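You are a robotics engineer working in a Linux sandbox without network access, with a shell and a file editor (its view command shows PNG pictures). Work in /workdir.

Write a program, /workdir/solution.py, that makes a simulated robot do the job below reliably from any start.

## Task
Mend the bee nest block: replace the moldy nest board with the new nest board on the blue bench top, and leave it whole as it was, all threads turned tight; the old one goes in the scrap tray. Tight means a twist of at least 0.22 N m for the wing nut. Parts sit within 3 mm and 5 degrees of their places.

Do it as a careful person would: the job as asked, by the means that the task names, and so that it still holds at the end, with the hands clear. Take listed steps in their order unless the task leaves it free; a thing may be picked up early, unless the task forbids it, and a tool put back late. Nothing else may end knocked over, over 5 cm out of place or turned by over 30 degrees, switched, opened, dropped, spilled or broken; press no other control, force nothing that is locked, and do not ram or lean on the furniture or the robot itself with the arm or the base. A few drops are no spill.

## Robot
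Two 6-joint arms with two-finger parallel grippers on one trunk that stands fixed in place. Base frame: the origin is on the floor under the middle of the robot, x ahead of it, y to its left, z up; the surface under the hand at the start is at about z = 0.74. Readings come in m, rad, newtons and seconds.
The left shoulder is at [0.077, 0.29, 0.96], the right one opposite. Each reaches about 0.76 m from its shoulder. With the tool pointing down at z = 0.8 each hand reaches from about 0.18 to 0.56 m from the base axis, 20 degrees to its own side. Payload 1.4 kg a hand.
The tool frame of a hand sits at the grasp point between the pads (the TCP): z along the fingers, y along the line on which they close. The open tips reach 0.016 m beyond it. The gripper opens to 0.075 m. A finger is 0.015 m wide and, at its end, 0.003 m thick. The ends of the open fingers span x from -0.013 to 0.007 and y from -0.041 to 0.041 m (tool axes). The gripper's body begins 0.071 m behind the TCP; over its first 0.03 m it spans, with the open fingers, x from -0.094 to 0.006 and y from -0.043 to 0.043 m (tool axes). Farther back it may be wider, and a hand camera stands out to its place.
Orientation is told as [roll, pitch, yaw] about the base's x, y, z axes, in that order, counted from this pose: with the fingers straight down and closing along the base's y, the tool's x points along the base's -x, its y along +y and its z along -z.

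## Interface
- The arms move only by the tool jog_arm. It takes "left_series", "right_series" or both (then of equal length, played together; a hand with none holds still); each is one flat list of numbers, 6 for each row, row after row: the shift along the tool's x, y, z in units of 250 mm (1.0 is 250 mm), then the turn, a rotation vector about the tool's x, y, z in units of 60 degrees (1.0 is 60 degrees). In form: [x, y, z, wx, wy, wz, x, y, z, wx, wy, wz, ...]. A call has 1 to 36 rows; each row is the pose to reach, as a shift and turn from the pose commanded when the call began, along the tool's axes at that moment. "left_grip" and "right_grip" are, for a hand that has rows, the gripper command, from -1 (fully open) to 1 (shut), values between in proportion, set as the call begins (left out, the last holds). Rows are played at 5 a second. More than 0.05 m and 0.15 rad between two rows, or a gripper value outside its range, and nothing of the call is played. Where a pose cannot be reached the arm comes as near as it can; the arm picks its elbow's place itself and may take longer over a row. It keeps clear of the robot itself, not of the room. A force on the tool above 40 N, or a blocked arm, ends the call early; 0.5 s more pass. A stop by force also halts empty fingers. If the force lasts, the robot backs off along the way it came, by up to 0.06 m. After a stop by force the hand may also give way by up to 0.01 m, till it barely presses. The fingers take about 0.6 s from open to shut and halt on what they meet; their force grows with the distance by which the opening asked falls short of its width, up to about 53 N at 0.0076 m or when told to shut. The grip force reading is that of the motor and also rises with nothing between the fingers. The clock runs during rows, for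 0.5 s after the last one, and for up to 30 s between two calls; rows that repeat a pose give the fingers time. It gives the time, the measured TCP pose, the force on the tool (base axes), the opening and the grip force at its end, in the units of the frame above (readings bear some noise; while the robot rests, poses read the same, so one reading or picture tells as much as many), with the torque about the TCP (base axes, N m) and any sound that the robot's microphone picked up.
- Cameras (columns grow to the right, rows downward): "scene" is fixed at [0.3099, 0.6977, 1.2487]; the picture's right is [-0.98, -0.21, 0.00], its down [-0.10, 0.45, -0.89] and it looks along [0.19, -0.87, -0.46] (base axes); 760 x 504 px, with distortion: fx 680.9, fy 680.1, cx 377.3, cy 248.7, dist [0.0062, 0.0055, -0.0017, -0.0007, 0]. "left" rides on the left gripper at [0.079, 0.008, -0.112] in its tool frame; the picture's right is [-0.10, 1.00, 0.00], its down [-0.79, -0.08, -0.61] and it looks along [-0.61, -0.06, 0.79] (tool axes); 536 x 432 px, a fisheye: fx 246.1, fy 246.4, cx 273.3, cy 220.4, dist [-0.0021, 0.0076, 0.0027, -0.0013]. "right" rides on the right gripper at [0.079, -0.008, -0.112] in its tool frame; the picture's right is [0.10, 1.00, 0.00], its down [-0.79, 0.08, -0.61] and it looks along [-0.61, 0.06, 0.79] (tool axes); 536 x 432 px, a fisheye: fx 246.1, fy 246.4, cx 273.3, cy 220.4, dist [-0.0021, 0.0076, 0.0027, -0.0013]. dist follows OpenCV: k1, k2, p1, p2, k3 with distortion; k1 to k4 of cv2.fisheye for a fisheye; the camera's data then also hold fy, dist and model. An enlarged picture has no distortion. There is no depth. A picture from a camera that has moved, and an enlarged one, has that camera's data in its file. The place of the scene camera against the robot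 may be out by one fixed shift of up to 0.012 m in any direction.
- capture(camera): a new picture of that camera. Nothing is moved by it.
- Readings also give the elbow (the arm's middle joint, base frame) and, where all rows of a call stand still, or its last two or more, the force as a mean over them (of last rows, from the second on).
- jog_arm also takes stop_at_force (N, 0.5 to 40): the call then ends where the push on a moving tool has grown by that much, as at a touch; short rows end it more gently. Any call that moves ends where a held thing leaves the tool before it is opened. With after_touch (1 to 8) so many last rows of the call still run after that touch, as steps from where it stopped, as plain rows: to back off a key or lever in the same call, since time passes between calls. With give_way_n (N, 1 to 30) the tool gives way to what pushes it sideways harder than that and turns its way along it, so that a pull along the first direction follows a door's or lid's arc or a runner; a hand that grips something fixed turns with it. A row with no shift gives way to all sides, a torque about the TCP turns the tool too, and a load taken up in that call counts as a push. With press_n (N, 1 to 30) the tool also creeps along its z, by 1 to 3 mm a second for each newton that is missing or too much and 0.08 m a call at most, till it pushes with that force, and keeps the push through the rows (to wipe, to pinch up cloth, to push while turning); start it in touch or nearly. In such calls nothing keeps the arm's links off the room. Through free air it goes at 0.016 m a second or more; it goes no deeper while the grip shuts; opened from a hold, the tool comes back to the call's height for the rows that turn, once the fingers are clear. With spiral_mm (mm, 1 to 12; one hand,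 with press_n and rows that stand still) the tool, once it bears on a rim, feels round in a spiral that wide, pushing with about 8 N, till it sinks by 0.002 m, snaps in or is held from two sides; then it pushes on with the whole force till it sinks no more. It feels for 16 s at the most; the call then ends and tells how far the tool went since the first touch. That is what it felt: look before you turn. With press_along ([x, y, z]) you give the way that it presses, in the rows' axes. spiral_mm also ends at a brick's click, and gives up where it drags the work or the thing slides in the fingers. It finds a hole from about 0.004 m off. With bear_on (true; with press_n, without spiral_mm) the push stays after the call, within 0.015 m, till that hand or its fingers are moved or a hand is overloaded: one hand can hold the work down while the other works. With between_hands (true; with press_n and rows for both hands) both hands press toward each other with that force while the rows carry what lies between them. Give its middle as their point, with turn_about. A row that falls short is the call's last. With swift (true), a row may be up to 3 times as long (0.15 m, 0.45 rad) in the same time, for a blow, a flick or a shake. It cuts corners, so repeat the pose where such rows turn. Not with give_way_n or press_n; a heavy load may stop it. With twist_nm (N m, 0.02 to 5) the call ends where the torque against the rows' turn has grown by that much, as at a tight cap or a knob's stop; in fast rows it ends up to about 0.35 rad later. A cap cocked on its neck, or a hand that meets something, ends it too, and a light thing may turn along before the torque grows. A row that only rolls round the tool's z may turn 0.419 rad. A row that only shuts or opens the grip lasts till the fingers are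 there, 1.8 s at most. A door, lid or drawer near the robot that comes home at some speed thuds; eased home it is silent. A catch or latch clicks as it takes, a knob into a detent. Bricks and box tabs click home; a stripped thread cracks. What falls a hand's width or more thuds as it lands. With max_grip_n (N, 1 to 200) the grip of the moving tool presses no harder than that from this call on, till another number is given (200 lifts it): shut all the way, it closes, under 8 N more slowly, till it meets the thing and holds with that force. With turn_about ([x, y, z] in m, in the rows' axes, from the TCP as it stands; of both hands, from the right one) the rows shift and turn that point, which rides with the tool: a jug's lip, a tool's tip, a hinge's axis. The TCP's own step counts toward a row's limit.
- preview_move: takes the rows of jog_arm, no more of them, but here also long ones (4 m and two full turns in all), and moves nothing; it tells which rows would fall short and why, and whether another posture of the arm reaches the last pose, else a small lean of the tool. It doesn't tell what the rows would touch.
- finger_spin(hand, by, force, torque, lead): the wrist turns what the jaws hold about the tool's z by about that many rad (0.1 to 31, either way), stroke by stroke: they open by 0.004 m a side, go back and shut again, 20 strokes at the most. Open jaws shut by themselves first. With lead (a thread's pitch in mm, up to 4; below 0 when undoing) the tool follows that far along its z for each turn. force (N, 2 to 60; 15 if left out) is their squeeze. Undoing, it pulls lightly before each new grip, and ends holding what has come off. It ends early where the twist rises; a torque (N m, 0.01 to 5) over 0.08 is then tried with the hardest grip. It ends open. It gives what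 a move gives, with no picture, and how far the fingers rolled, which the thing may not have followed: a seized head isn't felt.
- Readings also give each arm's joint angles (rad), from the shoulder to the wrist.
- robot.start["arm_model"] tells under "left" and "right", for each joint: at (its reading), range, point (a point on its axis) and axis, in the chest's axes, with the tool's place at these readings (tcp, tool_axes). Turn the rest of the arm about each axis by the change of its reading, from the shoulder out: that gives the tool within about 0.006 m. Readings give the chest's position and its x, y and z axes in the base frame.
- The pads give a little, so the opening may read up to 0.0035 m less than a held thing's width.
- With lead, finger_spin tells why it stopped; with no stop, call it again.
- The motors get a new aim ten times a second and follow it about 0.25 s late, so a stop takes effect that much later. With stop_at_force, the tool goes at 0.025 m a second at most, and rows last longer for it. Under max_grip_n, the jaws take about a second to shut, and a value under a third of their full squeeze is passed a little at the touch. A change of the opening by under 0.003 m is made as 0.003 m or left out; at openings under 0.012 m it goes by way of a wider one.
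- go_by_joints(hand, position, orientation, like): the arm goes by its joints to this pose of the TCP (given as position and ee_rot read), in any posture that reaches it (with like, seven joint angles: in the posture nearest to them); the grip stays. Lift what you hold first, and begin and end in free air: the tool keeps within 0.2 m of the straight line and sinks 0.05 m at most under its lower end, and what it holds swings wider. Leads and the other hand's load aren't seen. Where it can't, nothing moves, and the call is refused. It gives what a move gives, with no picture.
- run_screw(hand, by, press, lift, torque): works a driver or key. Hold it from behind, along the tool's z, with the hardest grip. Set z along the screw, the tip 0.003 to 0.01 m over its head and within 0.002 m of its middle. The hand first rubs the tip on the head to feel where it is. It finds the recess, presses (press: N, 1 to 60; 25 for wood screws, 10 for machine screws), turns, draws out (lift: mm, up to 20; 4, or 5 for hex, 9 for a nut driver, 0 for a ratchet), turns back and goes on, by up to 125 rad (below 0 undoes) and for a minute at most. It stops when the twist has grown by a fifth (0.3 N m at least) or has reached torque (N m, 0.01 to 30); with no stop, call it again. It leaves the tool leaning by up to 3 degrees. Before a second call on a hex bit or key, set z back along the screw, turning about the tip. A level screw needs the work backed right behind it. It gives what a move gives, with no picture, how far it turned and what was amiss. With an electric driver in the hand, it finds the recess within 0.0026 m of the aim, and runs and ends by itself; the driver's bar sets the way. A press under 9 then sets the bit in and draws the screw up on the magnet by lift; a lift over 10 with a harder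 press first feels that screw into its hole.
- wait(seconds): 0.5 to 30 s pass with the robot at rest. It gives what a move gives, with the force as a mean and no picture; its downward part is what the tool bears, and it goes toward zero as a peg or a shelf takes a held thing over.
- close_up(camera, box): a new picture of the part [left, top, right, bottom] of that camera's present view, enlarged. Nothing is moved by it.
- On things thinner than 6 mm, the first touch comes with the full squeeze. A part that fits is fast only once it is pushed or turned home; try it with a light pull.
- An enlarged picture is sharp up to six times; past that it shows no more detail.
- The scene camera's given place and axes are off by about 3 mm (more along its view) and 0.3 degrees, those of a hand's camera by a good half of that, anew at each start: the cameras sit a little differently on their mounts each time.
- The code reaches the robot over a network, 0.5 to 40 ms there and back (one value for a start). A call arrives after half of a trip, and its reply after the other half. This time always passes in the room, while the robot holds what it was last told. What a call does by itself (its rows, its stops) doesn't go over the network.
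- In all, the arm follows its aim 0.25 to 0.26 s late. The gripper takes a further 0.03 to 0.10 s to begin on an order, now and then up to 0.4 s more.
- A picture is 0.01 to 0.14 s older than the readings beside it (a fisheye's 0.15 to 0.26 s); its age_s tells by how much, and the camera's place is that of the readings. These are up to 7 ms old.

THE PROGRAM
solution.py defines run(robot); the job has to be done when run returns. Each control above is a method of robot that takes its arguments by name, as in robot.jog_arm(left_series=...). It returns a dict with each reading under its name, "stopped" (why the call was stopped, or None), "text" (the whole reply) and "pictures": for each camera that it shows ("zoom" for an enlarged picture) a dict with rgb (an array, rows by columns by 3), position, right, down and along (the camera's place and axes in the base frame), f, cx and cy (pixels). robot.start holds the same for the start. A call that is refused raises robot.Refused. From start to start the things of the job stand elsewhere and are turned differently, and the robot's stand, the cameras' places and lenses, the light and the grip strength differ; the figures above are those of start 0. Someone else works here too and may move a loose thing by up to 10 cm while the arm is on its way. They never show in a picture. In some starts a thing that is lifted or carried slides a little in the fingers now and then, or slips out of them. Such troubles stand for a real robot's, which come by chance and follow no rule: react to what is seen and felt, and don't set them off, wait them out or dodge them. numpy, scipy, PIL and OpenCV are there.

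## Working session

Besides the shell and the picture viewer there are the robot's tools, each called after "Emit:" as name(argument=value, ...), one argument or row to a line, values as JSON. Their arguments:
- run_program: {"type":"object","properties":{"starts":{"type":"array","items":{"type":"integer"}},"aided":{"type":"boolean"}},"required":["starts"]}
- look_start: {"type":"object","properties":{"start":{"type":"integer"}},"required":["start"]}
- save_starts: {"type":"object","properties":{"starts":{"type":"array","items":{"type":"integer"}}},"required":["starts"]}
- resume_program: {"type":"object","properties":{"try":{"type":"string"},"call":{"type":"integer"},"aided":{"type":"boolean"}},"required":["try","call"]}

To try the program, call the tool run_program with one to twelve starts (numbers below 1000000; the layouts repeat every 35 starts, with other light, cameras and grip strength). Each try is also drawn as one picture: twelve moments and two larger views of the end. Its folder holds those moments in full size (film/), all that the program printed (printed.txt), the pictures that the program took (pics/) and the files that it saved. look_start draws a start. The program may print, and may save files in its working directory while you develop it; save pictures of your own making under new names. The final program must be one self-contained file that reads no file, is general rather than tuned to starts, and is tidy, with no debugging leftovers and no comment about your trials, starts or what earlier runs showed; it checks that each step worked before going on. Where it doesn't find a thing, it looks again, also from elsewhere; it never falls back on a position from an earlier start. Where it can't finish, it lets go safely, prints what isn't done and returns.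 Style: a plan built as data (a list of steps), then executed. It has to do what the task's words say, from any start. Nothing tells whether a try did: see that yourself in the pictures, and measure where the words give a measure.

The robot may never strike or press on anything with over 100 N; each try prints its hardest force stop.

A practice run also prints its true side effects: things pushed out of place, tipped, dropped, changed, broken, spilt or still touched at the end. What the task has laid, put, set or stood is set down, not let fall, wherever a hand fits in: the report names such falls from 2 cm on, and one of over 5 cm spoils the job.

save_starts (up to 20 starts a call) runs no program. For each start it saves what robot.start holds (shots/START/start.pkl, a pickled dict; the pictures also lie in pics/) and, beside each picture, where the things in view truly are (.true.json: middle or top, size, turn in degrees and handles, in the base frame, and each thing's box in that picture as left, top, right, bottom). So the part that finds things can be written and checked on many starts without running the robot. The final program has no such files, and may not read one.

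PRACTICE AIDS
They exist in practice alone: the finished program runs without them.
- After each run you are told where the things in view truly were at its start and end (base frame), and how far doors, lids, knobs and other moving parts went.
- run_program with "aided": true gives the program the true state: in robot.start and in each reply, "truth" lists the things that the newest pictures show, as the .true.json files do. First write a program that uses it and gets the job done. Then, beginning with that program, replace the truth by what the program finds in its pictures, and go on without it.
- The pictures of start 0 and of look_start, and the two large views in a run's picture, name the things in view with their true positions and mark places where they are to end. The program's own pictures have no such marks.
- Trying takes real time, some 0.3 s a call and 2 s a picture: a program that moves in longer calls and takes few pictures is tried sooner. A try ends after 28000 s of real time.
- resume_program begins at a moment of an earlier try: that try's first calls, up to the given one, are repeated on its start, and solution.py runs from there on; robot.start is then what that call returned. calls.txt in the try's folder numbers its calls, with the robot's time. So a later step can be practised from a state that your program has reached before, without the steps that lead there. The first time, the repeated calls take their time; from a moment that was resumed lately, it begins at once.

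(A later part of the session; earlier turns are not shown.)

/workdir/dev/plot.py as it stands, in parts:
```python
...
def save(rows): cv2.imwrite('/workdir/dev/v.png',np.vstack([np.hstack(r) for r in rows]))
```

```bash
cd /workdir/dev && cat src/i_job.py && cat src/a_geom.py
```

```text
# ---------------------------------------------------------------- the job

LOOKOUTS = [(0.3, 0.17, 0), (0.27, 0.34, 20), (0.33, 0.06, -22), (0.36, 0.25, 0), (0.2, 0.14, -15)]  # m, m, degrees
TRAY_SPOTS = [(0, 0), (12, 0), (-12, 0), (0, 10), (0, -10), (10, 10), (-10, 10), (10, -10), (-10, -10)]  # mm, degrees
ATTEMPTS = 12


class Job(Hands):
    """The steps of the plan. Each can be run again after a trouble, and goes on from where things are."""

    def __init__(self, robot):
        super().__init__(robot)
        self.moldy = None
        self.home = Place(self.belief, np.eye(4))

    def look_from(self, arm, lookout):
        x, y, yaw = lookout
        self.open_hand(arm)
        self.travel(arm, hand_over(level(x, y * arm.sign, 0.99, yaw * DEG * arm.sign), 17 * DEG))
        return self.look_round(arm)

    def survey(self):
        """Find every thing and the free room on the bench, from more lookouts if need be."""
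        shots = []
        for lookouts in (LOOKOUTS[:2], LOOKOUTS[2:]):
            if not shots or self.lost() or not all(arm.calibrated for arm in self.arms):
                shots += [(arm, self.look_from(arm, lookout)) for arm in self.arms for lookout in lookouts]
        self.check_found()
        self.map = Map([arm.view(*shot) for arm, shot in shots], self.standing())

    def check_found(self):
        if self.lost():
            raise Trouble("cannot find " + " or ".join(thing.name for thing in self.lost()))

    def dark_board(self):
        """The board in the block whose side is far darker than the others, if there is one."""
        for lookout in LOOKOUTS:
            for arm in self.arms[::-1]:
                self.look_from(arm, lookout)
                eye = inv(self.block.pose()) @ arm.camera()
                if abs(eye[1, 3]) > 0.1 and self.locate(arm, self.foot, 1 * MM, demand=LENIENT):
                    shades = self.shades(arm)
                    return self.layers[shades.argmin()] if np.diff(np.sort(shades))[0] > 0.4 else None
        raise Trouble("cannot see the side of the block")

    def find_moldy(self):
        self.moldy = self.dark_board()
        if self.moldy is None:
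            raise Trouble("no board looks moldy")
        self.moldy.name, self.moldy.hue, self.new.seat = "the moldy board", None, self.moldy.seat

    def watch_block(self):
        """Measure the block with the fixed camera, with the nearer arm back where it was out of its sight."""
        arm = max(self.arms, key=lambda arm: arm.sign * self.onlooker.camera()[1, 3])
        self.travel(arm, arm.first_pose)
        self.locate(self.onlooker, self.foot, 0, demand=LENIENT)

    def note_home(self):
        self.watch_block()
        self.belief.copy(self.block.index, self.home.index)

    def bring_block_near(self):
        goal = self.best_work_pose()
        if distance(goal, self.block.pose()) > 5 * MM:
            self.shift_block(Place(self.belief, goal))

    def is_at_rest(self, part):
        return part.base is not self.block and part.base not in self.arms and part.manner() == part.kind

    def is_on_bench(self, part):
        return self.is_at_rest(part) and self.height_of(part) < 2 * MM

    def take_off_nut(self, nut):
        wrench = Wrench(self, nut)
        if nut.base is self.block:
            wrench.unscrew()
        self.stand_up(nut)
        if not self.is_on_bench(nut):
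            self.lay_down(nut, wrench.ways_to_hold())

    def lay_aside(self, layer, support):
        """Move a layer from the rods onto the one that was laid aside before it, or else to a free spot."""
        on_top = support and raised(support.pose(), support.size[2])
        if self.is_on_bench(layer) or support and self.is_at_rest(layer) and distance(layer.pose(), on_top) < 15 * MM:
            return
        merit, arm, grasp, target = self.best_transfer(layer, both_ways(on_top), support.base) if support else NO_WAY
        if merit < 0.1:
            return self.lay_down(layer, self.ways_onward(layer, (self.block.pose() @ layer.seat)[None], self.block))
        self.take(arm, layer, grasp)
        self.set_down(layer, target)

    def in_tray(self, board):
        return self.is_at_rest(board) and self.height_of(board) < 10 * MM and self.tray.is_under(board.corners())

    def scrap(self, board):
        if self.in_tray(board):
            return
        spots = both_ways(np.array([level(x * MM, 0, TRAY_FLOOR, yaw * DEG) for x, yaw in TRAY_SPOTS]))
        target = self.bring(board, self.tray.pose() @ spots, self.tray.base)
        arm, spot = board.base, inv(self.tray.pose()) @ target
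        self.travel(arm, raised(target, 70 * MM) @ inv(board.offset))
        self.look(arm, self.tray, 3 * MM)
        self.set_down(board, self.tray.pose() @ spot)
        if not self.in_tray(board):
            raise Trouble(f"{board.name} is not in the tray")

    def is_seated(self, layer):
        return layer.base is self.block and abs(self.height_of(layer) - layer.seat[2, 3]) < 3 * MM

    def put_on(self, layer):
        if self.is_seated(layer):
            return
        seat = self.block.pose() @ layer.seat
        target = self.bring(layer, both_ways(seat) if layer is self.new else seat[None], self.block)
        arm = layer.base
        self.thread(layer, target, layer.seat[2, 3])
        if self.height_of(layer) - layer.seat[2, 3] > 3 * MM:
            raise Trouble(f"{layer.name} is not down on its seat")
        arm.relax()
        arm.grip(FULL_OPENING)
        layer.attach(self.block, layer.seat)
        self.withdraw(arm, self.headroom(seat, self.block))
        self.look(arm, self.foot)

    def fetch_nut(self, wrench):
        """Get a loose nut into the hand that is to turn it, by way of the other hand if need be."""
        nut, arm, ways = wrench.nut, wrench.arm, wrench.ways_to_hold()

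        def merits():
            return self.merit(nut.pose()[None], ways[0], nut.base)[self.arms.index(arm), :, 0]

        self.stand_up(nut)
        if nut.base is arm and abs(tilt_of(nut.offset) - tilt_of(wrench.grasp)) < 3 * DEG:
            return
        if nut.base in self.arms or merits().max() < 0.1:
            self.lay_down(nut, ways)
        self.take(arm, nut, ways[0][merits().argmax()])

    def screw_on(self, nut):
        wrench = Wrench(self, nut)
        if nut.base is self.block:
            wrench.come(TIGHTEN)
        else:
            self.fetch_nut(wrench)
            wrench.start_thread()
        wrench.run_down()
        wrench.leave()

    def tighten(self, nut):
        wrench = Wrench(self, nut)
        wrench.come(TIGHTEN)
        wrench.tighten()
        wrench.leave()

    def return_block(self):
        """Put the block where it stood at first, each time allowing for half of the last miss."""
        seats, allowance = np.array([nut.seat for nut in self.nuts]), np.zeros(6)
        for k in range(6):
            self.watch_block()
            off = distance(self.block.pose() @ seats, self.home.pose() @ seats).max()
            if off < 1.6 * MM or k == 5:
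                break
            if k and off < 8 * MM:
                allowance += as_six(inv(self.block.pose()) @ self.home.pose()) / 2
            self.shift_block(Place(self.belief, self.home.pose() @ nudge(allowance)))
        if off > 15 * MM:
            raise Trouble("the block is not back in its place")

    def inspect(self):
        if self.dark_board():
            raise Trouble("there is still a dark board in the block")

    def free_hand(self, arm):
        """Take a hand up from whatever it was at, with its part if it still has it and that comes along."""
        arm.relax()
        part = self.held(arm)
        if part and self.in_fingers(part) and self.is_over_rods(part) and self.height_of(part) < ROD_TOP:
            try:
                self.glide(part, ROD_TOP + 3 * MM)
            except Trouble:
                self.lose(part)
        elif part and not self.in_fingers(part):
            self.lose(part)
        if not self.held(arm):
            self.open_hand(arm)
        if arm.pose()[2, 3] < 0.92:
            self.withdraw(arm, 0.92 - arm.pose()[2, 3])

    def recover(self):
        """After a trouble: free the hands, and find what is not where it was."""
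        for arm in self.arms:
            self.free_hand(arm)
        free = sorted((arm for arm in self.arms if not self.held(arm)), key=lambda arm: arm.pose()[2, 3])
        self.block.loosen(2 * MM)
        if self.lost():
            self.look_round(free[0])
        for lookouts, arm in itertools.product((LOOKOUTS[:2], LOOKOUTS[2:]), free) if self.map else ():
            for lookout in lookouts:
                if self.lost():
                    self.look_from(arm, lookout)
        if self.map:
            self.check_found()

    def stand_clear(self):
        """Put down whatever is still held, and take both hands away."""
        for arm in self.arms:
            self.free_hand(arm)
        for arm in self.arms:
            if self.held(arm):
                self.lay_down(self.held(arm))
            self.park(arm)


def first_steps(job):
    return [("find the things on the bench", job.survey),
            ("tell which board is moldy", job.find_moldy),
            ("note where the block stands", job.note_home)]


def repair_steps(job):
    above = job.layers[:job.layers.index(job.moldy):-1]
    return [("bring the block within easy reach", job.bring_block_near),
            *[(f"take off {nut.name}", job.take_off_nut, nut) for nut in job.nuts],
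            *[(f"lay {layer.name} aside", job.lay_aside, layer, support)
              for layer, support in zip(above, [None, *above])],
            ("put the moldy board in the scrap tray", job.scrap, job.moldy),
            *[(f"put {layer.name} on the block", job.put_on, layer) for layer in [job.new, *above[::-1]]],
            *[(f"screw {nut.name} on", job.screw_on, nut) for nut in job.nuts],
            *[(f"tighten {nut.name}", job.tighten, nut) for nut in job.nuts],
            *[(f"check that {nut.name} is still tight", job.tighten, nut) for nut in job.nuts],
            ("put the block back in its place", job.return_block),
            ("look the block over", job.inspect)]


def last_steps(job):
    return [("take the hands away", job.stand_clear)]


def execute(job, plan):
    """Run the steps in their order, each until it has worked; tells whether all of them did."""
    for k, (what, action, *things) in enumerate(plan):
        for attempt in range(ATTEMPTS):
            try:
                if attempt and action != job.stand_clear:
                    job.recover()
                action(*things)
                print("done:", what)
                break
            except Exception as trouble:
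                print(f"trying to {what}: {trouble}")
        else:
            print("not done:", "; ".join(step[0] for step in plan[k:]))
            return False
    return True


def run(robot):
    job = Job(robot)
    mended = execute(job, first_steps(job)) and execute(job, repair_steps(job))
    execute(job, last_steps(job))
    print("The nest block is mended." if mended else "The nest block is not mended.")
"""Mend the bee nest block: swap its moldy board for the new one and bolt it up again."""
import itertools

import cv2
import numpy as np
from scipy import linalg, ndimage
from scipy.spatial import ConvexHull
from scipy.spatial.transform import Rotation

MM = 0.001
DEG = np.pi / 180

BENCH_Z = 0.74
ROBOT_STAND = np.array([0.33, 2.0, 0.86])
FOOT = np.array([190, 100, 22]) * MM
BOARD = np.array([150, 58, 15]) * MM
ROOF = np.array([160, 58, 16]) * MM
TRAY = np.array([215, 125, 22]) * MM
NUT = np.array([34, 13, 19]) * MM
SIZES = {"foot": FOOT, "board": BOARD, "roof": ROOF, "tray": TRAY, "nut": NUT, "toppled": NUT[[2, 0, 1]]}
TRAY_FLOOR = 4 * MM
BOARD_COUNT = 5
RIBS = np.array([[-29, -25.5], [-17.75, -14.25], [-6.5, 6.5], [14.25, 17.75], [25.5, 29]]) * MM
GROOVE_FLOOR = 7 * MM
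ROD_X = 58 * MM
ROD_TOP = 129 * MM
HOLE_RADIUS = 3.3 * MM
SEAT = FOOT[2] + BOARD_COUNT * BOARD[2] + ROOF[2]
HUB_RADIUS = 6.5 * MM
HUB_HEIGHT = 9 * MM
WING = np.array([[5, 1], [10.9, 3], [16.95, 11], [16.95, 17.1], [13.8, 19.1], [8.85, 17.2], [5.25, 9]]) * MM
WING_THICKNESS = 3.1 * MM
PITCH = 1 * MM
THREAD_LENGTH = 6 * MM
FULL_OPENING = 75 * MM
BLOCK_WEIGHT = 5.0


class Trouble(Exception):
    """A step did not work."""


# ---------------------------------------------------------------- poses (4 x 4 matrices)

inv = np.linalg.inv


def pose(position=(0, 0, 0), turn=(0, 0, 0)):
    """The pose with this position and this rotation vector or rotation matrix."""
    T = np.eye(4)
    T[:3, :3] = turn if np.ndim(turn) == 2 else Rotation.from_rotvec(turn).as_matrix()
    T[:3, 3] = position
    return T


def six(shift, turn):
    return np.repeat([shift, turn], 3)


def nudge(change):
    return pose(change[:3], change[3:])


def as_six(T):
    """Position and rotation vector of a pose, or of each of several."""
    return np.concatenate([T[..., :3, 3], Rotation.from_matrix(T[..., :3, :3]).as_rotvec()], -1)


def twist(T, goal):
    """The shift and the turn, in base axes, that lead from a pose to another."""
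    turn = Rotation.from_matrix(goal[..., :3, :3] @ T[..., :3, :3].swapaxes(-1, -2)).as_rotvec()
    return np.concatenate([goal[..., :3, 3] - T[..., :3, 3], turn], -1)


def level(x, y, z, yaw):
    return pose((x, y, z), (0, 0, yaw))


def raised(T, dz):
    return pose((0, 0, dz)) @ T


def turned(T, yaw):
    return T @ level(0, 0, 0, yaw)


def both_ways(T):
    return np.stack([T, turned(T, np.pi)], -3).reshape(-1, 4, 4)


def distance(A, B):
    return np.linalg.norm(A[..., :3, 3] - B[..., :3, 3], axis=-1)


def yaw_of(T):
    return np.arctan2(T[1, 0], T[0, 0])


def tilt_of(T):
    return np.arccos(np.clip(T[2, 2], -1, 1))


def wrap(angle, period=2 * np.pi):
    return (angle + period / 2) % period - period / 2


def carry(T, points):
    return np.asarray(points) @ T[..., :3, :3].swapaxes(-1, -2) + T[..., None, :3, 3]


def unit(v):
    return v / np.linalg.norm(v, axis=-1, keepdims=True)


def corners(low, high):
    return np.array(list(itertools.product(*zip(low, high))))


def box(size):
    """The corners of a box that stands on the origin."""
    return corners(size * [-0.5, -0.5, 0], size * [0.5, 0.5, 1])


def lattice(*axes):
    return np.stack(np.meshgrid(*axes, indexing="ij"), -1)


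def gap_to_box(points, T, size):
    """How far points are outside a box that stands on a pose."""
    out = np.abs(carry(inv(T), points) - size * [0, 0, 0.5]) - size / 2
    return np.linalg.norm(out.clip(0), axis=-1) + out.max(-1).clip(None, 0)


# ---------------------------------------------------------------- shapes

class Shape:
    """Points on a thing's edges, and the convex solids that it is made of.

    A row of `marks` holds a point, the edge's direction there and, where it is
    known, the direction toward the brighter side. A solid is a list of planes.
    """

    def __init__(self, marks=(), solids=()):
        self.marks = np.reshape(marks, (-1, 3, 3))
        self.solids = list(solids)

    def __add__(self, other):
        return Shape(np.concatenate([self.marks, other.marks]), self.solids + other.solids)

    def at(self, T):
        marks = self.marks @ T[:3, :3].T
        marks[:, 0] += T[:3, 3]
        return Shape(marks, [planes @ inv(T) for planes in self.solids])

    def blank(self, margin=0.0):
        """The same solids, grown by the margin, as something that only hides."""
        return Shape(solids=[planes - [0, 0, 0, margin] for planes in self.solids])

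    def hides(self, points, eye):
        hidden = np.zeros(len(points), bool)
        for planes in self.solids:
            outside = points @ planes[:, :3].T + planes[:, 3] + 0.15 * MM
            rate = (eye - points) @ planes[:, :3].T + 1e-12
            enter = np.where(rate < 0, -outside / rate, 0).max(1)
            leave = np.where(rate > 0, -outside / rate, 1).min(1)
            hidden |= np.maximum(enter, 0) < np.minimum(leave, 1)
        return hidden

    def seen_from(self, eye):
        return self.marks[~self.hides(self.marks[:, 0], eye)]


def solid(points):
    return Shape(solids=[np.unique(ConvexHull(points).equations.round(9), axis=0)])


def line(a, b, step, bright=(0, 0, 0)):
    a, b = np.array(a, float), np.array(b, float)
    n = max(1, round(np.linalg.norm(b - a) / step))
    return Shape([[a + (b - a) * (k + 0.5) / n, unit(b - a), bright] for k in range(n)])


def circle(centre, radius, count, bright=0):
    rays = [np.array([np.cos(a), np.sin(a), 0]) for a in np.arange(count) * 2 * np.pi / count]
    return Shape([[centre + radius * r, (-r[1], r[0], 0), bright * r] for r in rays])


def total(shapes):
    return sum(shapes, Shape())


def cuboid(size, step=4 * MM):
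    points = box(size)
    edges = [line(a, b, step) for a, b in itertools.combinations(points, 2) if (a != b).sum() == 1]
    return total(edges) + solid(points)


def holes(height):
    return total(circle((x, 0, height), HOLE_RADIUS, 12, 1) for x in (-ROD_X, ROD_X))


def board_shape():
    x, y, z = BOARD * [0.5, 0.5, 1]
    shape = holes(z) + solid(corners((-x, -y, 0), (x, y, GROOVE_FLOOR + MM)))
    for a, b in RIBS:
        shape += solid(corners((-x, a, 0), (x, b, z)))
        for side, inward in ((a, 1), (b, -1)):
            outer = abs(side) > y - MM
            shape += line((-x, side, z), (x, side, z), (4 if outer else 9) * MM, (0, 0 if outer else inward, 0))
        shape += total(line((end, a, z), (end, b, z), 1.8 * MM) for end in (-x, x))
    for s in (-1, 1):
        shape += line((-x, s * y, 0), (x, s * y, 0), 6 * MM) + line((s * x, -y, 0), (s * x, y, 0), 4 * MM)
    return shape


def nut_shape():
    rim = circle((0, 0, HUB_HEIGHT), HUB_RADIUS, 32)
    shape = rim + circle((0, 0, HUB_HEIGHT), HOLE_RADIUS, 20) + circle((0, 0, 0), HUB_RADIUS, 10)
    shape += solid(np.vstack([rim.marks[::2, 0], rim.marks[::2, 0] * [1, 1, 0]]))
    for end in (-1, 1):
        faces = [[(end * x, side * WING_THICKNESS / 2, z) for x, z in WING] for side in (-1, 1)]
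        shape += solid(faces[0] + faces[1])
        shape += total(line(a, b, 1.3 * MM) for face in faces for a, b in zip(face[1:], face[2:]))
        shape += total(line(a, b, 1.3 * MM) for a, b in list(zip(*faces))[2:])
    return shape


def tray_shape():
    x, y, z = TRAY * [0.5, 0.5, 1]
    r = 12 * MM
    sides = [line((r - x, s * y, z), (x - r, s * y, z), 5 * MM) + line((s * x, r - y, z), (s * x, y - r, z), 5 * MM)
             for s in (-1, 1)]
    return total(sides)


RODS = total(solid(corners((x - 3 * MM, -3 * MM, 0), (x + 3 * MM, 3 * MM, ROD_TOP))) for x in (-ROD_X, ROD_X))
# A toppled nut rests on its hub (90 degrees) or on its wings (117 degrees); this is the pose between the two.
ON_SIDE = turned(pose(turn=(0, -103 * DEG, 0)) @ pose((HUB_RADIUS, 0, -HUB_HEIGHT)), 90 * DEG)
SHAPES = {"foot": cuboid(FOOT) + RODS, "board": board_shape(), "roof": cuboid(ROOF) + holes(ROOF[2]),
          "tray": tray_shape(), "nut": nut_shape(), "toppled": nut_shape().at(ON_SIDE)}
BULK = {**SHAPES, "board": solid(box(BOARD))}


def fingertip_outline(side):
    """The outline that the hand's camera sees of a fully open finger."""
    def spot(x, out, z):
        return np.array([x * MM, side * (FULL_OPENING / 2 + out * MM), z * MM])

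    knee, heel = spot(7.8, 6.1, -13), spot(-5.9, 0, 14.8)
    return (line(spot(7.8, 1.25, 14.8), knee, 2 * MM, (0, side, 0))
            + line(knee, spot(7.8, 17.2, -40), 2 * MM, (0, side, 0))
            + line(spot(5, 0, 14.8), heel, 1.5 * MM, (0, 0, 1))
            + line(heel, spot(-28.1, 0, -15), 2 * MM, (-1, 0, 0)))


def finger(side, opening):
    """The corners of a finger in the tool frame."""
    points = [(7, 0, 16), (-4, 0, 16), (7, 3, 16), (-4, 3, 16), (9, 0, -71), (-80, 0, -71),
              (9, 26, -60), (-80, 26, -60), (9, 26, -71), (-80, 0, -60)]
    return (np.array(points) * MM + [0, opening / 2, 0]) * [1, side, 1]


def hand_shape(opening):
    body = corners(np.array([-94, -50, -200]) * MM, np.array([8, 50, -58]) * MM)
    return solid(finger(-1, opening)) + solid(finger(1, opening)) + solid(body)


def hand_points(opening):
    """Points all over the underside of the hand: fingers, body, wrist and camera."""
    tip, root = lattice([7, 1, -5], [0, 3], [16]), lattice([9, -35, -80], [0, 26], [-60])
    one = np.linspace(tip, root, 5).reshape(-1, 3) + [0, opening / 2 / MM, 0]
    body = lattice(np.linspace(-94, 8, 5), np.linspace(-50, 50, 5), [-62]).reshape(-1, 3)
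    wrist = lattice([-100, -45, 10], [-50, 0, 50], [-130, -220]).reshape(-1, 3)
    camera = 30 * unit(lattice([-1, 0, 1], [-1, 0, 1], [0.1, 1.2]).reshape(-1, 3)) + [85, 0, -118]
    return np.vstack([one, one * [1, -1, 1], body, wrist, camera]) * MM
```

View /workdir/runs/031_start197/film.png

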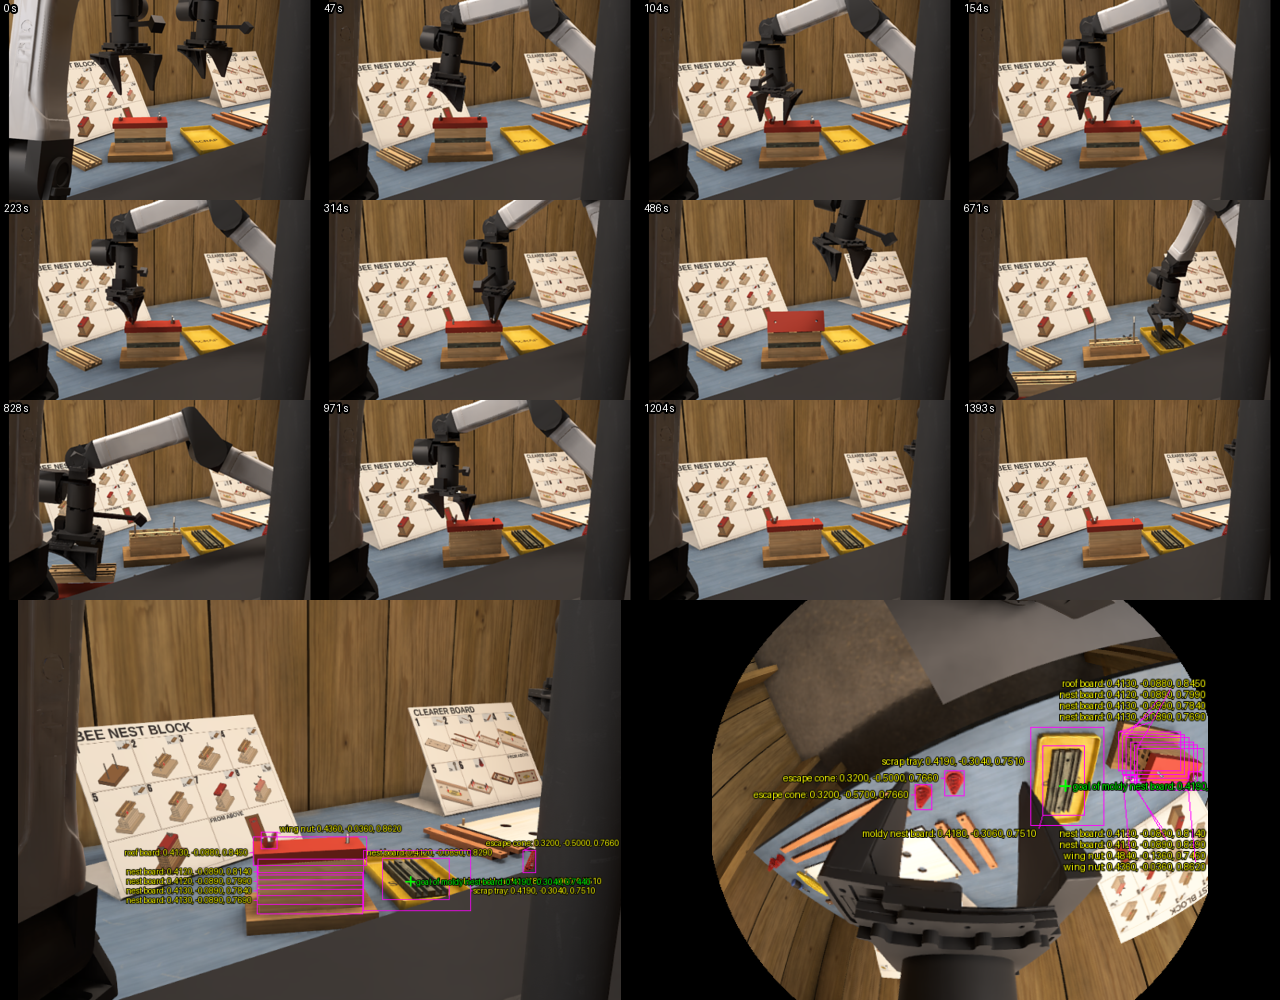

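```bash
cd /workdir/runs/031_start197 && cat printed.txt | head -70; ls pics | tail -40; cat /workdir/dev/x6.py; cat /workdir/dev/src/e_bench.py
```

```text
done: find the things on the bench
done: tell which board is moldy
done: note where the block stands
done: bring the block within easy reach
done: take off wing nut 1
done: take off wing nut 2
trying to lay the roof aside: the right arm stopped short: stopped in row 6 (right hand): the held thing left the tool; the commanded pose is now the measured one
done: lay the roof aside
done: lay nest board 5 aside
done: lay nest board 4 aside
done: put the moldy board in the scrap tray
done: put the new nest board on the block
done: put nest board 4 on the block
done: put nest board 5 on the block
done: put the roof on the block
done: screw wing nut 1 on
trying to screw wing nut 2 on: the right arm stopped short: stopped in row 10 (right hand): the held thing left the tool; the commanded pose is now the measured one
trying to screw wing nut 2 on: cannot find wing nut 2
trying to screw wing nut 2 on: cannot find wing nut 2
trying to screw wing nut 2 on: no hand can get at wing nut 2
trying to screw wing nut 2 on: no hand can get at wing nut 2
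trying to screw wing nut 2 on: no hand can get at wing nut 2
trying to screw wing nut 2 on: no hand can get at wing nut 2
trying to screw wing nut 2 on: no hand can get at wing nut 2
trying to screw wing nut 2 on: no hand can get at wing nut 2
trying to screw wing nut 2 on: no hand can get at wing nut 2
trying to screw wing nut 2 on: no hand can get at wing nut 2
trying to screw wing nut 2 on: no hand can get at wing nut 2
not done: screw wing nut 2 on; tighten wing nut 1; tighten wing nut 2; check that wing nut 1 is still tight; check that wing nut 2 is still tight; put the block back in its place; look the block over
done: take the hands away
The nest block is not mended.
977_zoom.json
977_zoom.png
978_zoom.json
978_zoom.png
979_zoom.json
979_zoom.png
980_zoom.json
980_zoom.png
981_zoom.json
981_zoom.png
982_zoom.json
982_zoom.png
983_zoom.json
983_zoom.png
985_right.json
985_right.png
986_zoom.json
986_zoom.png
987_zoom.json
987_zoom.png
988_zoom.json
988_zoom.png
989_zoom.json
989_zoom.png
990_zoom.json
990_zoom.png
991_zoom.json
991_zoom.png
992_zoom.json
992_zoom.png
993_zoom.json
993_zoom.png
994_zoom.json
994_zoom.png
997_left.json
997_left.png
998_zoom.json
998_zoom.png
999_zoom.json
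999_zoom.png
# ---- practice only: stand a nut close by the block and see the program fetch it
def _plant(job, nut, rng):
    B = job.block.pose(); side = np.sign((inv(B) @ [0, 0, 0, 1])[1]); old = nut.pose()
    grasps = np.array([hand_over(level(0, 0, PINCH_HEIGHT, 0), lean * DEG) for lean in (9, -15, 22, -28, 32, 40)])
    grasps = np.array([level(0, 0, 0, y * DEG) @ g for g in grasps for y in (0, 60, 90, 120, 180, 240, 270, 300)])
    here = job.merit(old[None], grasps, nut.base, NARROW)
    for _ in range(30):
        d = rng.uniform(14, 28) * MM; where = rng.choice(['near', 'near', 'near', 'end', 'far'])
        p = {'near': (rng.uniform(-.09, .09), side * (.05 + d)), 'far': (rng.uniform(-.09, .09), -side * (.055 + d)), 'end': (rng.choice([-1, 1]) * (.095 + d), rng.uniform(-.04, .04))}[where]
        Ts = np.array([B @ level(*p, 0, y * DEG) for y in range(0, 360, 15)])
        if job.clearance(Ts[:1, :3, 3] + [0, 0, .008], nut.base)[0] < .012: continue
        m = np.minimum(here, job.merit(Ts, grasps, nut.base, NARROW)).clip(None, .4)
        m = m + rng.uniform(0, .05, m.shape)
        a, g, t = np.unravel_index(m.argmax(), m.shape)
        if m[a, g, t] > .25: break
    else: raise Trouble('no plant')
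    arm = job.arms[a]; job.close_on(arm, nut, grasps[g], NARROW); job.failed_grasps.pop(); job.withdraw(arm, .04)
    nut.attach(arm, inv(grasps[g])); job.travel(arm, raised(Ts[t] @ grasps[g], .04)); arm.line(Ts[t] @ grasps[g]); arm.line(raised(Ts[t] @ grasps[g], -.002), CREEP, push=TOUCH)
    arm.relax(); arm.grip(NARROW); job.withdraw(arm, .06)
    job.put(nut, Ts[t], .01); nut.missing = True
    job.open_hand(arm); job.travel(arm, hand_over(level(0.3, 0.17 * arm.sign, 0.99, 0), 17 * DEG)); job.recover()
    L('PLANTED', where, '%.0f' % (d * 1e3), _fmt(nut.pose()), nut.kind, _true(nut)); print('planted', where, '%.0f' % (d * 1e3), nut.kind)
def _fetch(job, nut):
    w = Wrench(job, nut); job.fetch_nut(w); job.lay_down(nut, w.ways_to_hold())
def _run(robot):
    job = Job(robot); rng = np.random.default_rng(int(robot.start['left_position'][0] * 1e6))
    if not execute(job, first_steps(job)): return
    nut = job.nuts[0]
    if execute(job, repair_steps(job)[:2]):
        for k in range(4):
            if not execute(job, [('plant', _plant, job, nut, rng)]): break
            if not execute(job, [('fetch', _fetch, job, nut)]): break
            L('RESULT', _fmt(nut.pose()), _true(nut)); print('fetched', _true(nut))
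    execute(job, last_steps(job))

# ---------------------------------------------------------------- the bench from above

CELL = 4 * MM
GRID = lattice(np.arange(0.08, 0.84, CELL), np.arange(-0.64, 0.64, CELL), [BENCH_Z])[:, :, 0]
HUES = {"roof": 18 * DEG, "board": 56 * DEG, "foot": 56 * DEG, "tray": 78 * DEG}


def on_grid(field, points):
    """The values of a map at these points."""
    cells = np.rint((points[..., :2] - GRID[0, 0, :2]) / CELL).astype(int).clip(0, np.array(field.shape) - 1)
    return field[cells[..., 0], cells[..., 1]]


def tones(colours):
    """Redness, yellowness and brightness, as logarithms."""
    r, g, b = np.moveaxis(np.log(colours + 4), -1, 0)
    return np.stack([r - g, g - b, g], -1)


def likeness(tone, hue, small):
    """From 0 to 1, how well the tones of a map match a hue or, with none, stand out.

    A large thing has to stand out from the bench, a small one from whatever is round it.
    """
    if hue is None:
        around = ndimage.median_filter(np.nan_to_num(tone), (11, 11, 1)) * [small, small, 1]
        return np.clip(np.linalg.norm((tone - around) / [0.1, 0.1, 0.15], axis=2) - 1, 0, 1)
    strength = np.linalg.norm(tone[..., :2], axis=2)
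    off = np.abs(np.arctan2(tone[..., 1], tone[..., 0]) - hue)
    return np.clip((13 * DEG - off) / (5 * DEG), 0, 1) * np.clip((strength - 0.22) / 0.1, 0, 1)


class View:
    """A whole picture of a hand's camera, laid out over the bench, which is the bluest wide thing in it."""

    def __init__(self, picture, camera, hand):
        self.picture, self.camera, self.hand = picture, camera, hand
        self.bench = np.zeros(3)
        middle = np.linalg.norm(GRID[..., :2] - carry(camera, [(0, 0, 0.4)])[0, :2], axis=2) < 0.3
        sample = self.plane(0)[middle]
        sample = sample[np.isfinite(sample[:, 0])]
        warmth = sample[:, :2].sum(1)
        self.bench = np.median(sample[warmth <= np.percentile(warmth, 20)], 0)
        for _ in range(3):
            self.bench = np.median(sample[np.linalg.norm(sample[:, :2] - self.bench[:2], axis=1) < 0.07], 0)

    def plane(self, height, cover=Shape()):
        """The tones at this height over each cell, against those of the bench; NaN where unseen."""
        points = GRID + [0, 0, height]
        pixels = self.picture.project(carry(inv(self.camera), points))
        seen = self.picture.covers(pixels)
        seen[seen] = ~(self.hand + cover).hides(points[seen], self.camera[:3, 3])
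        return np.where(seen[..., None], tones(self.picture.colours(pixels)) - self.bench, np.nan)

    def candidates(self, size, hue, height, cover, near=None):
        """Where a rectangle of this size and hue shows at this height, the best and nearest to a pose first."""
        small = size.max() < 50 * MM
        like = likeness(self.plane(height, cover), hue, small)
        span = np.arange(-36, 37) * CELL
        patch = lattice(span, span, [0.0])[:, :, 0]
        yaws, scores = np.arange(0, 180, 5) * DEG, []
        for yaw in yaws:
            gap = gap_to_box(patch, level(0, 0, -0.5, yaw), np.append(size[:2], 1))
            inside, around = gap < 0, (gap > 3 * MM) & (gap < 20 * MM)
            scores.append(cv2.filter2D(np.nan_to_num(like, nan=0.35), -1, inside / inside.sum())
                          - cv2.filter2D(np.nan_to_num(like * (4 if small else 1), nan=0.1), -1, around / around.sum()))
        score, yaw = np.max(scores, 0), yaws[np.argmax(scores, 0)]
        highest = ndimage.maximum_filter(score, int(size[0] / CELL / 2) + 5)
        peaks = np.argwhere((score == highest) & (score > (0.15 if small else 0.33)))
        if near is not None:
            score -= np.linalg.norm(GRID - near[:3, 3], axis=2)
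        return [level(*GRID[cell], yaw[cell]) for cell in sorted(map(tuple, peaks), key=lambda cell: -score[cell])]

    def tops(self):
        """The cells that show nothing but the blue top, and those that show that or the grey one beside it."""
        tone = self.plane(0)
        blue = (np.linalg.norm(tone[..., :2], axis=2) < 0.11) & (tone[..., 2] > -0.9) & (tone[..., 2] < 0.35)
        grey = (np.linalg.norm(tone[..., :2] - 0.12, axis=2) < 0.06) & (tone[..., 2] > -0.5) & (tone[..., 2] < 0.3)
        return ndimage.median_filter(blue, 3), ndimage.median_filter(blue | grey, 3)


class Map:
    """Where the bench is bare, and how high whatever else stands on it can be."""

    STOREY = 20 * MM

    def __init__(self, views, things):
        self.bare, seen = np.zeros((2, *GRID.shape[:2]), bool)
        filled = np.ones(GRID.shape[:2] + (16,), bool)
        for thing in things:
            self.bare |= gap_to_box(GRID, level(*thing.pose()[:2, 3], 0, yaw_of(thing.pose())),
                                    np.append(thing.size[:2], 1)) < 10 * MM
        known = total(solid(thing.corners()) for thing in things).blank(8 * MM)
        for view in views:
            eye, (blue, plain) = view.camera[:3, 3], view.tops()
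            self.bare |= blue
            seen |= plain
            explained = plain | known.hides(GRID.reshape(-1, 3), eye).reshape(plain.shape)
            for k in range(12):
                behind = eye + (GRID - eye) / (1 - k * self.STOREY / (eye[2] - BENCH_Z))
                filled[..., k] &= ~on_grid(explained, behind)
        regions, _ = ndimage.label(ndimage.binary_opening(self.bare, iterations=2))
        self.bare = regions == np.bincount(regions.ravel())[1:].argmax() + 1
        filled &= np.cumsum(self.bare | ndimage.binary_opening(seen, iterations=6), axis=0)[..., None] > 0
        filled = ndimage.binary_opening(np.logical_and.accumulate(filled, axis=2), np.ones((3, 3, 1)))
        self.room = ndimage.distance_transform_edt(self.bare) * CELL
        spacing = (CELL, CELL, self.STOREY)
        self.gaps = (ndimage.distance_transform_edt(~filled, spacing) - ndimage.distance_transform_edt(filled, spacing))

    def gap(self, points):
        """How far points are from whatever else stands on the bench."""
        storey = (points[..., 2] - BENCH_Z) / self.STOREY - 0.5
        cells = [*np.moveaxis((points[..., :2] - GRID[0, 0, :2]) / CELL, -1, 0), storey]
        return ndimage.map_coordinates(self.gaps, cells, order=1, mode="nearest") + (storey - 15).clip(0) * self.STOREY
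```

```bash
cd /workdir/runs/031_start197 && ls pics | grep png | sort -n | tail -70 | tr '\n' ' '; tail -60 calls.txt | cut -c1-160; ls film
```

```text
969_zoom.png 970_zoom.png 971_zoom.png 972_zoom.png 974_right.png 975_zoom.png 976_zoom.png 977_zoom.png 978_zoom.png 979_zoom.png 980_zoom.png 981_zoom.png 982_zoom.png 983_zoom.png 985_right.png 986_zoom.png 987_zoom.png 988_zoom.png 989_zoom.png 990_zoom.png 991_zoom.png 992_zoom.png 993_zoom.png 994_zoom.png 997_left.png 998_zoom.png 999_zoom.png 1000_zoom.png 1001_zoom.png 1002_zoom.png 1003_zoom.png 1004_zoom.png 1006_left.png 1007_zoom.png 1010_right.png 1011_zoom.png 1012_zoom.png 1013_zoom.png 1014_zoom.png 1015_zoom.png 1016_zoom.png 1018_zoom.png 1020_right.png 1021_zoom.png 1022_zoom.png 1023_zoom.png 1024_zoom.png 1025_zoom.png 1026_zoom.png 1027_zoom.png 1028_zoom.png 1029_zoom.png 1031_right.png 1032_zoom.png 1033_zoom.png 1034_zoom.png 1035_zoom.png 1036_zoom.png 1037_zoom.png 1038_zoom.png 1039_zoom.png 1040_zoom.png 1043_left.png 1044_zoom.png 1045_zoom.png 1046_zoom.png 1048_left.png 1049_zoom.png 1050_zoom.png 1051_zoom.png 952 1332.4 s capture
953 1333.0 s close_up
954 1334.1 s close_up
955 1334.4 s close_up
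956 1334.8 s close_up
957 1335.2 s close_up
958 1335.7 s close_up
959 1336.1 s close_up
960 1339.4 s jog_arm
961 1339.4 s capture
962 1340.0 s close_up
963 1341.0 s close_up
964 1341.5 s close_up
965 1342.1 s close_up
966 1342.4 s close_up
967 1342.8 s close_up
968 1343.1 s close_up
969 1343.7 s close_up
970 1343.9 s close_up
971 1346.7 s jog_arm
972 1346.8 s capture
973 1347.4 s close_up
974 1348.5 s close_up
975 1348.8 s close_up
976 1349.2 s close_up
977 1349.4 s close_up
978 1349.8 s close_up
979 1350.3 s close_up
980 1351.0 s close_up
981 1351.1 s close_up
982 1354.8 s jog_arm
983 1358.5 s jog_arm
984 1358.5 s capture
985 1359.0 s close_up
986 1359.9 s close_up
987 1360.2 s close_up
988 1363.2 s jog_arm
989 1363.2 s capture
990 1363.8 s close_up
991 1364.7 s close_up
992 1365.0 s close_up
993 1367.3 s jog_arm
994 1368.2 s jog_arm
995 1370.1 s jog_arm
996 1371.0 s jog_arm
997 1372.9 s jog_arm
998 1373.8 s jog_arm
999 1375.7 s jog_arm
1000 1376.7 s jog_arm
1001 1378.5 s jog_arm
1002 1379.5 s jog_arm
1003 1381.3 s jog_arm
1004 1382.3 s jog_arm
1005 1384.1 s jog_arm
1006 1385.0 s jog_arm
1007 1386.8 s jog_arm
1008 1387.8 s jog_arm
1009 1389.6 s jog_arm
1010 1390.6 s jog_arm
1011 1393.3 s jog_arm
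00_0s.png
01_47s.png
02_104s.png
03_154s.png
04_223s.png
05_314s.png
06_486s.png
07_671s.png
08_828s.png
09_971s.png
10_1204s.png
11_1393s.png
```

```bash
cd /workdir/runs/031_start197/pics && python3 -c "
from PIL import Image
ims=[Image.open(f).convert('RGB').resize((536,432)) for f in ['1048_left.png','1050_zoom.png','1051_zoom.png','1043_left.png','1031_right.png','1020_right.png']]
M=Image.new('RGB',(1608,864))
for k,i in enumerate(ims): M.paste(i,(k%3*536,k//3*432))
M.save('/workdir/dev/m.png')"
```

```text
(no output)
```

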